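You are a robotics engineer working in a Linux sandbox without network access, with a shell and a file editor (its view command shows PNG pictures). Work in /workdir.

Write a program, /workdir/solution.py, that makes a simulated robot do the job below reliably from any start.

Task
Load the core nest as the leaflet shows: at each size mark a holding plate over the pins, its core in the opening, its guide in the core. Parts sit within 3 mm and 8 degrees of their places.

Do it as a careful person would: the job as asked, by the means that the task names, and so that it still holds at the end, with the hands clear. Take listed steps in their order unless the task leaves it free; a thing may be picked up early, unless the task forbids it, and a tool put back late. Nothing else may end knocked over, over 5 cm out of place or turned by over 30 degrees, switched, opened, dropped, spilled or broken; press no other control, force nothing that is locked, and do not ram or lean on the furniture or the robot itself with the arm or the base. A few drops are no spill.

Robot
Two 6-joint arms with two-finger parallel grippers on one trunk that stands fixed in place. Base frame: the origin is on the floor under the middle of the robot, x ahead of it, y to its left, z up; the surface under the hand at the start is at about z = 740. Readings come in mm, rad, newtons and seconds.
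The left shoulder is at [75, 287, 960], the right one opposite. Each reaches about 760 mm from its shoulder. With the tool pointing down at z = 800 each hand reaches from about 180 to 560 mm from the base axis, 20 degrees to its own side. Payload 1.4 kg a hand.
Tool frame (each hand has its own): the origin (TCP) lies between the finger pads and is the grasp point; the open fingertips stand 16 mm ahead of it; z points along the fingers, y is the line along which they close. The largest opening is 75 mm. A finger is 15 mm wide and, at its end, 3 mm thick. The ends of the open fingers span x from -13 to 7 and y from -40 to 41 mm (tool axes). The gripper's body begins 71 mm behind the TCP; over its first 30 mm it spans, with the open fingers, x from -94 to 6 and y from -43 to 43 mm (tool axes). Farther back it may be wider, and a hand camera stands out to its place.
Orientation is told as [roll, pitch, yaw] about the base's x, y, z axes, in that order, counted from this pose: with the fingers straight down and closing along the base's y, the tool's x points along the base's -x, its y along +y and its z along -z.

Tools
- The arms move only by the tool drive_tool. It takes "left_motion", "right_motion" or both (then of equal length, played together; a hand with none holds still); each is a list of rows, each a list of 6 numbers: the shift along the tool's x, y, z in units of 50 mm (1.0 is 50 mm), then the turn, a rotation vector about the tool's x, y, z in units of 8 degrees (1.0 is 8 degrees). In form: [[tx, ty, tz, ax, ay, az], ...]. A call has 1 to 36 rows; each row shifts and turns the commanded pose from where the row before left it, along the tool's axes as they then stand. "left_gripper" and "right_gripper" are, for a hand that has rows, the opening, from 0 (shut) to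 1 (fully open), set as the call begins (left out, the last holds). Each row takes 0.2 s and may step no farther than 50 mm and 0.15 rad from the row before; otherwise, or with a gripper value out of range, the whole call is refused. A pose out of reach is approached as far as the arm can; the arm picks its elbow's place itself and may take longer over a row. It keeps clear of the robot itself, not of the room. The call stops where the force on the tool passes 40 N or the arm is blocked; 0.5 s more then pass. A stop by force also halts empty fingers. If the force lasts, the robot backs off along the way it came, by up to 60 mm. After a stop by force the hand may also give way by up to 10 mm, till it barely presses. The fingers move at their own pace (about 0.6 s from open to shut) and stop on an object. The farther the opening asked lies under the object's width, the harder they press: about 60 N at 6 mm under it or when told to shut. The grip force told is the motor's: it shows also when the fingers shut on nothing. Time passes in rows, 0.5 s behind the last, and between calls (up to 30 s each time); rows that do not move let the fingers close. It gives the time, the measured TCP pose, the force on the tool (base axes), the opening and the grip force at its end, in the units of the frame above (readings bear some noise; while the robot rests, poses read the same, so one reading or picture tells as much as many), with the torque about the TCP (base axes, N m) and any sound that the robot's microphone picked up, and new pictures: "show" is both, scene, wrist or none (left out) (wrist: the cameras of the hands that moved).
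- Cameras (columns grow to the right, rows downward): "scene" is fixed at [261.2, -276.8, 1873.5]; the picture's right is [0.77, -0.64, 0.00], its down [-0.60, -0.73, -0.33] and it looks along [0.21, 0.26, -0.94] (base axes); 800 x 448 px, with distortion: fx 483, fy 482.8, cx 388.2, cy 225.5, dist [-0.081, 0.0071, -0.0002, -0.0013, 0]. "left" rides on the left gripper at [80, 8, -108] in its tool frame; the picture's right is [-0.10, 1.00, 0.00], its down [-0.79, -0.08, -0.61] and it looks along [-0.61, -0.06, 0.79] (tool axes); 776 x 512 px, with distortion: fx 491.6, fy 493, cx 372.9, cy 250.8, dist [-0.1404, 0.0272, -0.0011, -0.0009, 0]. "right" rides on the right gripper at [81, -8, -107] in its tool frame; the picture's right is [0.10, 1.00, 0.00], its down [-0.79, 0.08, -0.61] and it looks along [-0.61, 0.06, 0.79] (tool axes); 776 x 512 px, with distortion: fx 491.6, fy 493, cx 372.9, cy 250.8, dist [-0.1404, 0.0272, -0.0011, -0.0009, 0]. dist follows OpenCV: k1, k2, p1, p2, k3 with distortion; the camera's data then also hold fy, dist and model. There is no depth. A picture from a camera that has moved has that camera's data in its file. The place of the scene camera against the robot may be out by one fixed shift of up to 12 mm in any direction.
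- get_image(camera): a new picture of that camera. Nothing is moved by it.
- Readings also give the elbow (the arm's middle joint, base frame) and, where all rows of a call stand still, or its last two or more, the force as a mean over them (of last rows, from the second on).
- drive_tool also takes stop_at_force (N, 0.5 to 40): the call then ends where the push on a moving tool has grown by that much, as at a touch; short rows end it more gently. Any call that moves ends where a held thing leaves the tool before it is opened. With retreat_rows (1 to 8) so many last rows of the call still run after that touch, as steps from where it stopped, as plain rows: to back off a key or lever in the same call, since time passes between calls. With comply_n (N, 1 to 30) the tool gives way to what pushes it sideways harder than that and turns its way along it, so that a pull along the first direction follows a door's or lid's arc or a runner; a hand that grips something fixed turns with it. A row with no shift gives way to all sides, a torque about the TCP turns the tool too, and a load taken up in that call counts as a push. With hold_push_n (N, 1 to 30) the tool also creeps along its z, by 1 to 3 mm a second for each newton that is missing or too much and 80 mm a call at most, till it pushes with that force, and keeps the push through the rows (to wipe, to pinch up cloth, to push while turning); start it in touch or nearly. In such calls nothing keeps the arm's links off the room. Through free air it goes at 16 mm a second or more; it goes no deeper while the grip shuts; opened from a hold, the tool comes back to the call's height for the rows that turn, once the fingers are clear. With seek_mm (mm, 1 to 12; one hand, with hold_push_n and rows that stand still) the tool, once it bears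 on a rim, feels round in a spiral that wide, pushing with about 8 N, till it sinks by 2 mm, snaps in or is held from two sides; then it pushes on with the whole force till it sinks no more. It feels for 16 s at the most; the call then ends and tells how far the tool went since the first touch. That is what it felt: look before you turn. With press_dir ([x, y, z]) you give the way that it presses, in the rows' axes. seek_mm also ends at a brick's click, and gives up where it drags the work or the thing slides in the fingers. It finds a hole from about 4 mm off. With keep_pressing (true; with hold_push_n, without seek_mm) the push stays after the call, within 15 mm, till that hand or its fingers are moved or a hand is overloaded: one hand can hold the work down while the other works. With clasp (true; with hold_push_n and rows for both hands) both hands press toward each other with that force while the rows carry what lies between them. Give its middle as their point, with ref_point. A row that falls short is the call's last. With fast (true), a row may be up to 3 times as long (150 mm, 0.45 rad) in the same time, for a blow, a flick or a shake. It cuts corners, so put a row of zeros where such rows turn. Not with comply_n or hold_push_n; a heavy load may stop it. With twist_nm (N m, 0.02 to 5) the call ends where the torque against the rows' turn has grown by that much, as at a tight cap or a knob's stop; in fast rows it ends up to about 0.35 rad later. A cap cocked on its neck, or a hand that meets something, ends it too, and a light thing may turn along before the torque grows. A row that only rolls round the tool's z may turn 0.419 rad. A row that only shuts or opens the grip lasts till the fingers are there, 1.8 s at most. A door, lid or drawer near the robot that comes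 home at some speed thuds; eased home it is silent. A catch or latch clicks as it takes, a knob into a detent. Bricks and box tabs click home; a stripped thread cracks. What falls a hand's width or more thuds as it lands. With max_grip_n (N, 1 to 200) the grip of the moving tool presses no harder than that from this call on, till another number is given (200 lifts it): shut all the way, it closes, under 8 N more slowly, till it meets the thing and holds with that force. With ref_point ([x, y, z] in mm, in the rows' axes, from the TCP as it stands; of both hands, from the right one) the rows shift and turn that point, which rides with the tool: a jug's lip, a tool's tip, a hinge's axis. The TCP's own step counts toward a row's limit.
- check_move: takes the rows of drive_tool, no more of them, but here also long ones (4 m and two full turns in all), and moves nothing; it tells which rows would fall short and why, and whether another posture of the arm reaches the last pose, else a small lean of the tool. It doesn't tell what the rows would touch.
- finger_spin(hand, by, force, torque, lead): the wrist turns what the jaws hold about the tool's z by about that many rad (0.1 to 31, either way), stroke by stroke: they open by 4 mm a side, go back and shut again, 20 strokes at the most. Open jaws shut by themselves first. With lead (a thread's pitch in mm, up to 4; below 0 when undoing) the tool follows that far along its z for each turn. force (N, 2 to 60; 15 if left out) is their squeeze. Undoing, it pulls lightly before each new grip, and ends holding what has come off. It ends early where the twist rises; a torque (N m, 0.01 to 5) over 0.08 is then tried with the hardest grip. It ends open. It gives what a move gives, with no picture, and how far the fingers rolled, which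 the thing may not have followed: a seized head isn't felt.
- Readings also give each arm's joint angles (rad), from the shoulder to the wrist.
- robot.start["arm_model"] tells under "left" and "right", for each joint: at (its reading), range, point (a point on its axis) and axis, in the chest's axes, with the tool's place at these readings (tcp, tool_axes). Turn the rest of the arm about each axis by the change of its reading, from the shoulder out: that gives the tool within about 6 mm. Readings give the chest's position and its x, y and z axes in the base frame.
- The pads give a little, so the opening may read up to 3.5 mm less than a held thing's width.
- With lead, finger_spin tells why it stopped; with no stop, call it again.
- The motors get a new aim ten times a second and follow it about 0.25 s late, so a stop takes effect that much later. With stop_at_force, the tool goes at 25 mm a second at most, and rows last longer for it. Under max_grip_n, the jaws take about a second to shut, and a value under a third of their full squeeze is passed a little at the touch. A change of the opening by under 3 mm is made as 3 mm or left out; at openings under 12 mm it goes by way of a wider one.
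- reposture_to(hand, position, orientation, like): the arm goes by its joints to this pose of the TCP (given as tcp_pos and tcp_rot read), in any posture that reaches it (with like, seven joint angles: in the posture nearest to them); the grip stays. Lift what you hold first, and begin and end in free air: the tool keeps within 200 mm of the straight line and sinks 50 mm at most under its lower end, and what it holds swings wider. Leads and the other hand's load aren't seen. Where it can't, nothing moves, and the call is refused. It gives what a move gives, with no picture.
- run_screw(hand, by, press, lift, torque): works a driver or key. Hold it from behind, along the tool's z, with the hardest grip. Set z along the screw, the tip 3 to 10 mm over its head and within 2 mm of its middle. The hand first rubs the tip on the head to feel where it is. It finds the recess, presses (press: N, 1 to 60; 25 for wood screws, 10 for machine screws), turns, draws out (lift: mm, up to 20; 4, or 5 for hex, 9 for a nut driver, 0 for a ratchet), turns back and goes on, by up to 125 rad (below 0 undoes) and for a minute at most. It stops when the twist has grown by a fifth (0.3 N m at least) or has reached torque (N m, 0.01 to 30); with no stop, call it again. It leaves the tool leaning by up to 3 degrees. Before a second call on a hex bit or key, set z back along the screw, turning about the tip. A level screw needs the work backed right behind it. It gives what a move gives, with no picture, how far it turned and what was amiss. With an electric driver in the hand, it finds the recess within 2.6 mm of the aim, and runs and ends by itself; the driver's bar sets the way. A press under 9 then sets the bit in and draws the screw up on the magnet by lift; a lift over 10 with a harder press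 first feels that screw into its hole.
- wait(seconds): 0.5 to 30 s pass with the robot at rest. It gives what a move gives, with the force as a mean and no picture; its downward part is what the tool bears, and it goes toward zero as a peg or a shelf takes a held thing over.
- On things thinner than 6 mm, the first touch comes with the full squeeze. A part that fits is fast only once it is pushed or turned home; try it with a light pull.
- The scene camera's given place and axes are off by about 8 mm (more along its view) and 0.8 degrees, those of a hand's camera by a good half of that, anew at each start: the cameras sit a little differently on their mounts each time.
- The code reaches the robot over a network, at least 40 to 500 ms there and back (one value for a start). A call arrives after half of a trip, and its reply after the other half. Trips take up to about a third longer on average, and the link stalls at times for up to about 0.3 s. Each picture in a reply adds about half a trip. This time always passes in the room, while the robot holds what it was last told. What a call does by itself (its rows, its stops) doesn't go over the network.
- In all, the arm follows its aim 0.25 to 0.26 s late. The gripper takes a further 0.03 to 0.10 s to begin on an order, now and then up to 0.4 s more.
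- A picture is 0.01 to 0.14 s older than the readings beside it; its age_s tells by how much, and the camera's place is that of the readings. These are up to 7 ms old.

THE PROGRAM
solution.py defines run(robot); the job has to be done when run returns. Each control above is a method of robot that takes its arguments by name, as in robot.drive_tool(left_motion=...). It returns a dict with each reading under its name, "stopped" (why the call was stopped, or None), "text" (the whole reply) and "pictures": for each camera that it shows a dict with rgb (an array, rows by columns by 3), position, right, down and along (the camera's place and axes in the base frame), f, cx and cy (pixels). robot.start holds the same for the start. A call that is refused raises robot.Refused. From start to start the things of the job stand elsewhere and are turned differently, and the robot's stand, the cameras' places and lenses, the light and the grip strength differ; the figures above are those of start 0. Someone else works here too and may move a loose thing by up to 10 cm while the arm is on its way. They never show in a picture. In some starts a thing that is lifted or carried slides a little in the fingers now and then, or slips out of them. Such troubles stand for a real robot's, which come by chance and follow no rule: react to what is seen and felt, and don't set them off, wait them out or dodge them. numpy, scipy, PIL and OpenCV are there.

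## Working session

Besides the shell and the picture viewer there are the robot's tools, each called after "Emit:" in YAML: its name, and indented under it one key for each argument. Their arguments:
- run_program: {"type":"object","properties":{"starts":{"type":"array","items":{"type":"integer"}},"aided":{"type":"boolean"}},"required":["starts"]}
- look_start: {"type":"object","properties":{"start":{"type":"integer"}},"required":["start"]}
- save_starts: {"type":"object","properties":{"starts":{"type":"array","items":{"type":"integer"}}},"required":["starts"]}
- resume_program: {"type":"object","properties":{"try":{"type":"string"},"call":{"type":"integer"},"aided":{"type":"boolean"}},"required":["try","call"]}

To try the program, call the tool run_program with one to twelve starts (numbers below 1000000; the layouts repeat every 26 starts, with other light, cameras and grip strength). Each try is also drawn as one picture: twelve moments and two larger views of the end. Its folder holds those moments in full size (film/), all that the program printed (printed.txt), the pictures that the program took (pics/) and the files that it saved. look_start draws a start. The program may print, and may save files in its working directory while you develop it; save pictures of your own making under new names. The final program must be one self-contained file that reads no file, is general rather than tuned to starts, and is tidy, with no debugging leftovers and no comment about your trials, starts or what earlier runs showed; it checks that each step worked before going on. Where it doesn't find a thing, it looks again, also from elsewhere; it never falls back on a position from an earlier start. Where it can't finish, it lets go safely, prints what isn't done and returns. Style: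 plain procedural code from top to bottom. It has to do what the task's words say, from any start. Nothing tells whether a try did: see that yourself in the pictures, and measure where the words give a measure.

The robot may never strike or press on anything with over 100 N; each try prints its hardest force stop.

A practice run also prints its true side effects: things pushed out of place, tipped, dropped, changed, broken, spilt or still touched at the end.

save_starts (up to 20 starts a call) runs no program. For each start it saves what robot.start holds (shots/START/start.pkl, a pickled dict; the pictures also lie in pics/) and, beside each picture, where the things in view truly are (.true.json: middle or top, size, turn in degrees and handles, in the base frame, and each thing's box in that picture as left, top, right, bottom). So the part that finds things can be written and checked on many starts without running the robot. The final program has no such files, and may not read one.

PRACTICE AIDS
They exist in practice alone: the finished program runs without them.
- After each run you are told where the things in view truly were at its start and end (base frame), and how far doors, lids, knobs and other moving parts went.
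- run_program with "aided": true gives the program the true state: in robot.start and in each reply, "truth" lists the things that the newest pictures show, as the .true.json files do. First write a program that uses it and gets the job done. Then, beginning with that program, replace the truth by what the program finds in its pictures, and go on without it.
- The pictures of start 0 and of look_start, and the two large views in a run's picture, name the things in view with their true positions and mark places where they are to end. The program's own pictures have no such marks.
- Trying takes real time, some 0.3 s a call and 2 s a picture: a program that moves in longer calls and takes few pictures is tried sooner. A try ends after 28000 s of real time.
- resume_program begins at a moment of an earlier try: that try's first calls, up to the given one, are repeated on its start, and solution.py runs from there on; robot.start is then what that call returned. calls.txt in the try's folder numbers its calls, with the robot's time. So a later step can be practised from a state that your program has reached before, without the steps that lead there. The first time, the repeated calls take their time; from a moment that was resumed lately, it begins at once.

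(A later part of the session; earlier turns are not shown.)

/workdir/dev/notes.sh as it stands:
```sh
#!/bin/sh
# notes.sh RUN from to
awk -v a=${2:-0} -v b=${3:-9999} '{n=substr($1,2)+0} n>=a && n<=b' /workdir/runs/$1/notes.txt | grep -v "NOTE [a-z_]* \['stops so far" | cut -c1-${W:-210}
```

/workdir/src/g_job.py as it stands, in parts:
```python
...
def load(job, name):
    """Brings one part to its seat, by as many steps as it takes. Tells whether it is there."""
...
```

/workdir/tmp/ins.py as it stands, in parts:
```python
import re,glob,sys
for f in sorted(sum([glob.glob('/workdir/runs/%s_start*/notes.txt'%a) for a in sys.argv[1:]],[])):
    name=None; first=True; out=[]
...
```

```bash
cd /workdir && W=190 dev/notes.sh 015_start10 380 700 | grep -v "stops so far" | head -80; cat runs/015_start10/printed.txt | tail -20; python3 -c "
import json;d=json.load(open('shots/0/pics/000_scene.true.json'));print(json.dumps(d)[:1500])"
```

```text
[382 844s] PLAN ('core', 2) ('right', 16, True)
[391 857s]   picked 58.0 [ 2.9 -0.1  3. ] [ 0.1 -0.3  0. ] q 0.98/120
[393 861s]   off [ 4.6  0.8 35.8] [ 0.2 -0.3 -0.3] q 0.71/120 q 0.80/81 base [-3.7 -1.6  0.6] F [-4.8, -2.3, -3.7]
[395 863s]   off [ 1.5 -1.1 21.9] [-0.1 -0.5 -0.3] q 0.71/120 q 0.73/89 base [-3.3 -1.6  1.1] F [3.7, 2.3, -3.7]
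[398 868s]   steps 3 [ 0.1  0.4 -4.1] [-0.2  0.6  5.4]
[399 868s]   off [0.2 0.3 0.5] [ 0.2 -0.5  0.2] q 0.81/102 q 0.73/94 base [-3.8 -1.2  0.1] F [-3.8, -2.0, -1.5]
[404 874s] SEATED ('core', 2) [ 0.2 -0.1  0.3] tilt 0.1 q 0.99/116 q 0.68/96
[404 874s] PLAN ('guide', 0) ('right', 0, False)
[413 890s]   picked 14.8 [ 1.8 -0.7  1.1] [-0.7  0.3 -0.2] q 0.75/64
[420 905s] PLAN ('guide', 0) ('left', 0, True)
[430 923s] HELD SHIFTED [ 0.2  0.3 -2.8] [ 0.2 -0.4 -0. ] q 0.68/65
[430 923s]   picked 14.4 [-0.   0.3  2.5] [-0.3  0.1 -0.1] q 0.68/65
[432 929s]   off [ 3.2 -1.3 42.1] [-0.5  0.5  0. ] q 0.60/67 q 0.92/89 base [-3.3  1.8  0.8] F [3.9, -0.6, -1.1]
[434 930s]   off [ 0.8  0.1 31.9] [-0.2 -0.1 -0. ] q 0.71/66 q 1.00/80 base [-3.7  0.5  0.5] F [4.0, -0.5, -0.3]
[437 936s]   steps 3 [-1.   0.1 -0.1] [0.2 0.1 5.5]
[438 936s] HELD NOT SEEN q 0.55/40
[438 936s]   off [-0.1 -0.6  1.1] [-0.1  0.3  0. ] q 0.55/40 q 0.93/56 base [-3.5  1.  -1. ] F [0.4, 0.8, 6.0]
[443 943s] SEATED ('guide', 0) [ 0.8 -0.   0.7] tilt 0.8 q 0.77/73 q 0.87/78
[443 943s] PLAN ('guide', 1) ('right', 0, False)
[453 962s]   picked 14.6 [0.2 0.1 1.1] [ 0.6  0.3 -0.1] q 0.83/69
[460 975s] PLAN ('guide', 1) ('left', 0, True)
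[470 993s]   picked 14.6 [-1.1  0.1  1.2] [-0.5  0.8 -0.2] q 0.76/68
[472 997s]   off [-0.8 -0.  41.5] [0.3 0.5 0. ] q 0.78/68 q 0.83/95 base [-1.9  2.8  1.5] F [-0.3, -0.4, -1.5]
[474 999s]   off [-0.4 -0.3 33.6] [ 0. -0. -0.] q 0.79/68 q 0.88/88 base [-1.6  2.8  1.2] F [2.4, -1.1, -0.2]
[481 1011s]   steps 7 [-0.4  0.7 -1. ] [ 0.1 -0.4  6. ]
[482 1011s] HELD NOT SEEN q 0.55/44
[482 1011s]   off [ 0.2 -0.3  0.7] [-0.2 -0.1  0. ] q 0.55/44 q 0.93/68 base [-1.8  2.6  0.4] F [4.7, -1.3, 5.2]
[487 1018s] SEATED ('guide', 1) [-0.2 -0.2  0.3] tilt 0.5 q 0.69/77 q 0.96/80
[487 1018s] PLAN ('guide', 2) ('right', 0, True)
[497 1035s]   picked 14.6 [ 0.3 -0.2  1.4] [0.1 0.6 0. ] q 0.80/71
[500 1045s]   off [ 4.2 -2.7 44. ] [-0.1  0.2 -0. ] q 0.80/71 q 0.89/101 base [-4.7  1.4  0.1] F [-4.2, -3.1, -0.6]
[502 1047s]   off [-0.8 -0.5 30.8] [ 0.1  0.6 -0. ] q 0.79/71 q 0.85/101 base [-4.1  1.5  0.8] F [0.0, 0.4, -0.7]
[505 1052s]   steps 3 [0.3 1.2 1.5] [-0.   0.7  5.8]
[506 1052s]   off [-0.2  0.5  0.3] [-0.1 -0.5  0. ] q 0.80/50 q 0.78/95 base [-3.9  1.6 -0.2] F [2.4, 1.8, 5.1]
[511 1059s] SEATED ('guide', 2) [-0.8  0.5 -0.7] tilt 0.8 q 0.87/84 q 0.89/105
[513 1069s] END cpu 36
[124] NOT SEEN ('plate', 2) 14 q 0.06/140
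[124] PICK FAILED 37.0
[217] NOT SEATED ('core', 0) [0. 0. 0.] tilt 0.0 q 0.00/0 q 0.00/0
[333] NOTE drive_tool ['the right tool went since the first touch: [1.0, -0.3, -1.1]']
[353] NOTE drive_tool ['the right tool went since the first touch: [-0.6, 0.5, -0.1]']
[373] NOTE drive_tool ['the right tool went since the first touch: [0.2, 0.4, -0.1]']
[513] END cpu 36
{"time_s": 0.0, "things": [{"name": "small bore holding plate", "centre": [464.0, 283.0, 773.0], "size": [104.0, 104.0, 10.0], "yaw": -78.0, "tilt": 0, "foot_top_z": [768.0, 778.0], "box": [290, 140, 332, 172]}, {"name": "small square core", "centre": [518.0, -347.0, 753.0], "size": [42.0, 42.0, 26.0], "yaw": 23.0, "tilt": 0, "foot_top_z": [740.0, 766.0], "box": [485, 329, 509, 354]}, {"name": "small bore guide", "centre": [510.0, -468.0, 762.0], "size": [28.0, 28.0, 44.0], "yaw": -125.0, "tilt": 0, "foot_top_z": [740.0, 784.0], "box": [525, 380, 539, 393]}, {"name": "medium bore holding plate", "centre": [531.0, 443.0, 773.0], "size": [104.0, 104.0, 10.0], "yaw": -110.0, "tilt": 0, "foot_top_z": [768.0, 778.0], "box": [275, 86, 315, 121]}, {"name": "medium square core", "centre": [598.0, -288.0, 753.0], "size": [50.0, 50.0, 26.0], "yaw": 8.0, "tilt": 0, "foot_top_z": [740.0, 766.0], "box": [490, 285, 519, 314]}, {"name": "medium bore guide", "centre": [398.0, -262.0, 762.0], "size": [33.0, 33.0, 44.0], "yaw": -110.0, "tilt": 0, "foot_top_z": [740.0, 784.0], "box": [425, 340, 441, 354]}, {"name": "large bore holding plate", "centre": [586.0, 316.0, 773.0], "size": [104.0, 104.0, 10.0], "yaw": -74.0, "tilt": 0, "foot_top_z": [768.0, 778.0], "box": [321, 106, 361, 142]}, {"name": "large square core", "centre": [794.0, -316.0, 753.0], "size": [58.0, 58.0, 26.0], "yaw": 25.0, "tilt": 0, "foot_top_z": [740.0, 766.0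], "box": [555, 241, 587, 272]}, {"name": "large bore guide", "cent
```

```bash
cd /workdir && for f in runs/*/notes.txt; do grep -H "left the\|has left\|no longer\|thud\|slip" $f | cut -c1-260; done | sed 's#runs/##; s#/notes.txt##' | head -40; cat dev/show.py
```

```text
015_start11:[77 153s] NOTE drive_tool ['stopped in row 24 (left hand): the held thing left the tool; the commanded pose is now the measured one']
015_start18:[194 416s] NOTE drive_tool ['stopped in row 5 (right hand): the held thing left the tool; the commanded pose is now the measured one']
015_start23:[56 118s] NOTE drive_tool ['stopped in row 9 (left hand): the held thing left the tool; the commanded pose is now the measured one']
015_start23:[218 407s] NOTE drive_tool ['stopped in row 12 (left hand): the held thing left the tool; the commanded pose is now the measured one']
016_start15:[34 80s] NOTE drive_tool ['stopped in row 8 (left hand): the held thing left the tool; the commanded pose is now the measured one']
016_start18:[152 269s] NOTE drive_tool ['stopped in row 8 (left hand): the held thing left the tool; the commanded pose is now the measured one']
# show.py run scale cols [box=l,t,r,b] calls...
exec(open('/workdir/dev/lib.py').read())
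run,L=load(sys.argv[1]); sc=int(sys.argv[2]); cols=int(sys.argv[3]); A=sys.argv[4:]; box=None; raw=False
if A[0].startswith('box='): box=[int(x) for x in A.pop(0)[4:].split(',')]
if A[0]=='raw': raw=A.pop(0)
ims=[]
for c in A:
    v=get_view(run,L,call=int(c)); ims.append(draw(v,[] if raw else last_fits(L,v.id,.3),sc,box))
tile(ims,cols,'tmp/a.png')
```

```bash
cd /workdir && python3 dev/show.py 015_start10 1 2 443 472 487 511; ls runs/015_start10/film; grep -n "left the" runs/0*/printed.txt runs/0*/calls.txt | cut -c1-160 | head -20
```

```text
00_0s.png
01_40s.png
02_85s.png
03_114s.png
04_159s.png
05_227s.png
06_319s.png
07_460s.png
08_653s.png
09_784s.png
10_921s.png
11_1069s.png
runs/012_start7/printed.txt:33:[129 260s] NOTE drive_tool ['stopped in row 9 (left hand): the held thing left the tool; the commanded pose is now the measured o
runs/012_start7/printed.txt:58:[245 480s] NOTE drive_tool ['stopped in row 7 (right hand): the held thing left the tool; the commanded pose is now the measured 
runs/012_start7/printed.txt:74:[296 580s] NOTE drive_tool ['stopped in row 15 (right hand): the held thing left the tool; the commanded pose is now the measured
runs/015_start11/printed.txt:1:[77] NOTE drive_tool ['stopped in row 24 (left hand): the held thing left the tool; the commanded pose is now the measured one']
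runs/015_start18/printed.txt:4:[194] NOTE drive_tool ['stopped in row 5 (right hand): the held thing left the tool; the commanded pose is now the measured one']
runs/015_start23/printed.txt:3:[56] NOTE drive_tool ['stopped in row 9 (left hand): the held thing left the tool; the commanded pose is now the measured one']
runs/015_start23/printed.txt:4:[218] NOTE drive_tool ['stopped in row 12 (left hand): the held thing left the tool; the commanded pose is now the measured one']
runs/016_start15/printed.txt:1:[34] NOTE drive_tool ['stopped in row 8 (left hand): the held thing left the tool; the commanded pose is now the measured one']
runs/016_start18/printed.txt:1:[152] NOTE drive_tool ['stopped in row 8 (left hand): the held thing left the tool; the commanded pose is now the measured one']
```

View /workdir/tmp/a.png

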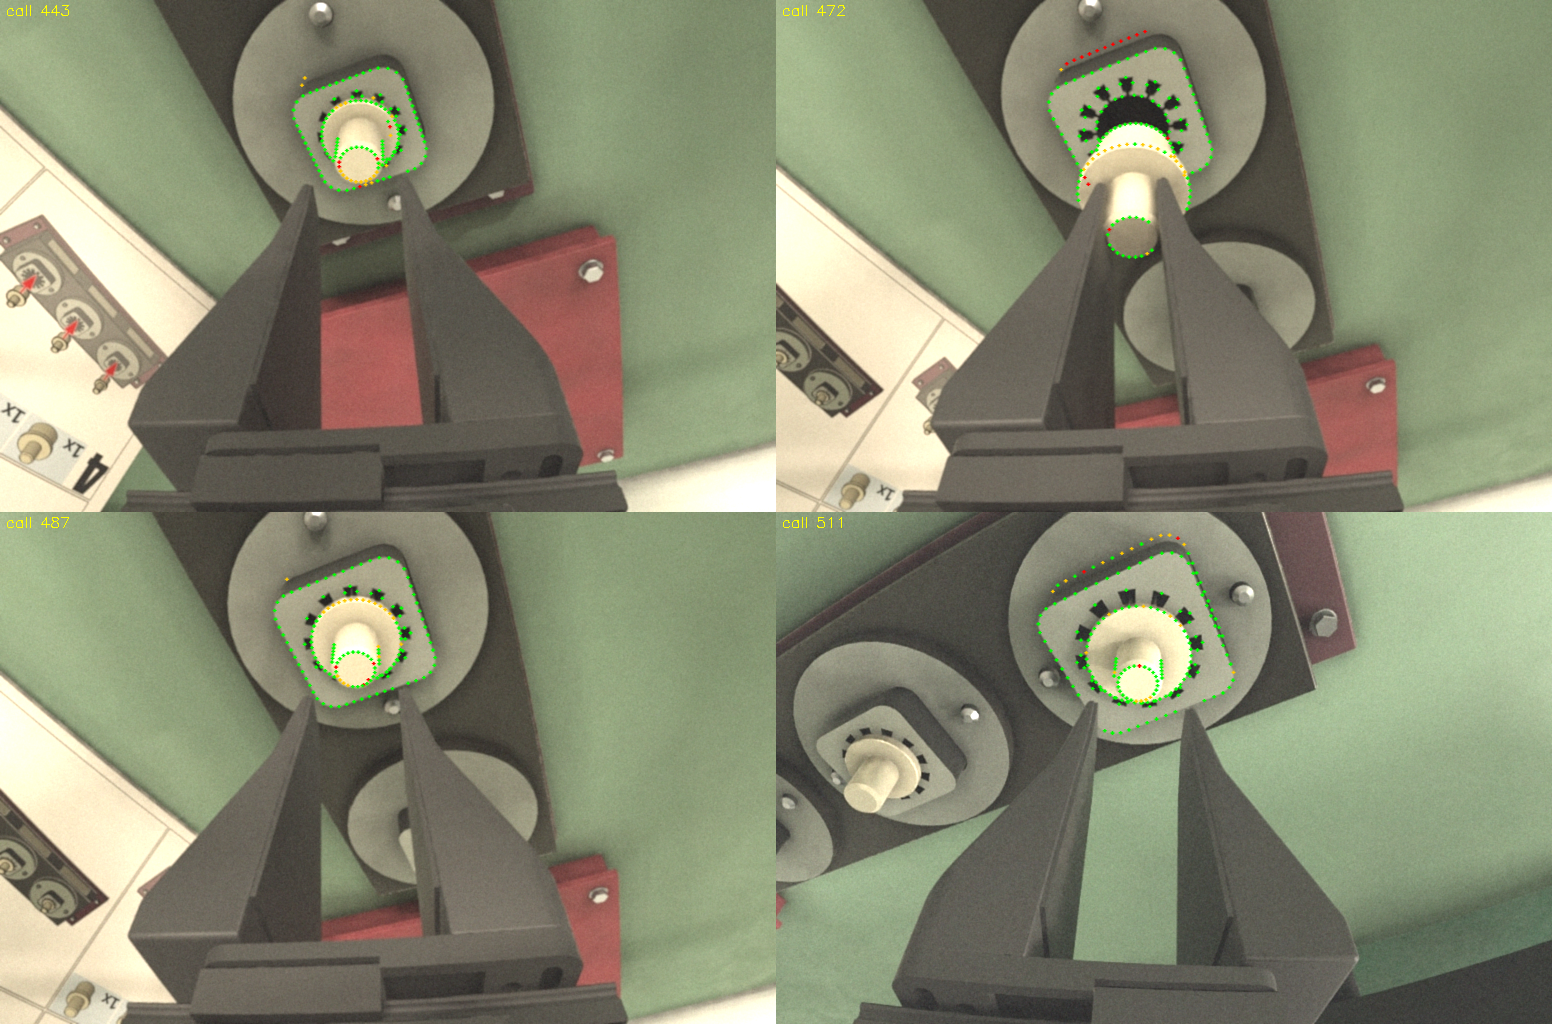

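```bash
cd /workdir && python3 -c "
import cv2,numpy as np
a=[cv2.imread('runs/015_start10/film/'+f) for f in ('10_921s.png','11_1069s.png')]
print(a[0].shape)
cv2.imwrite('tmp/b.png',np.vstack(a))
"; python3 dev/show.py 015_start10 1 2 raw 452 459 469 482
```

```text
(400, 640, 3)Traceback (most recent call last):
  File "/workdir/dev/show.py", line 8, in <module>
    v=get_view(run,L,call=int(c)); ims.append(draw(v,[] if raw else last_fits(L,v.id,.3),sc,box))
  File "<string>", line 10, in get_view
UnboundLocalError: cannot access local variable 'rec' where it is not associated with a value
```

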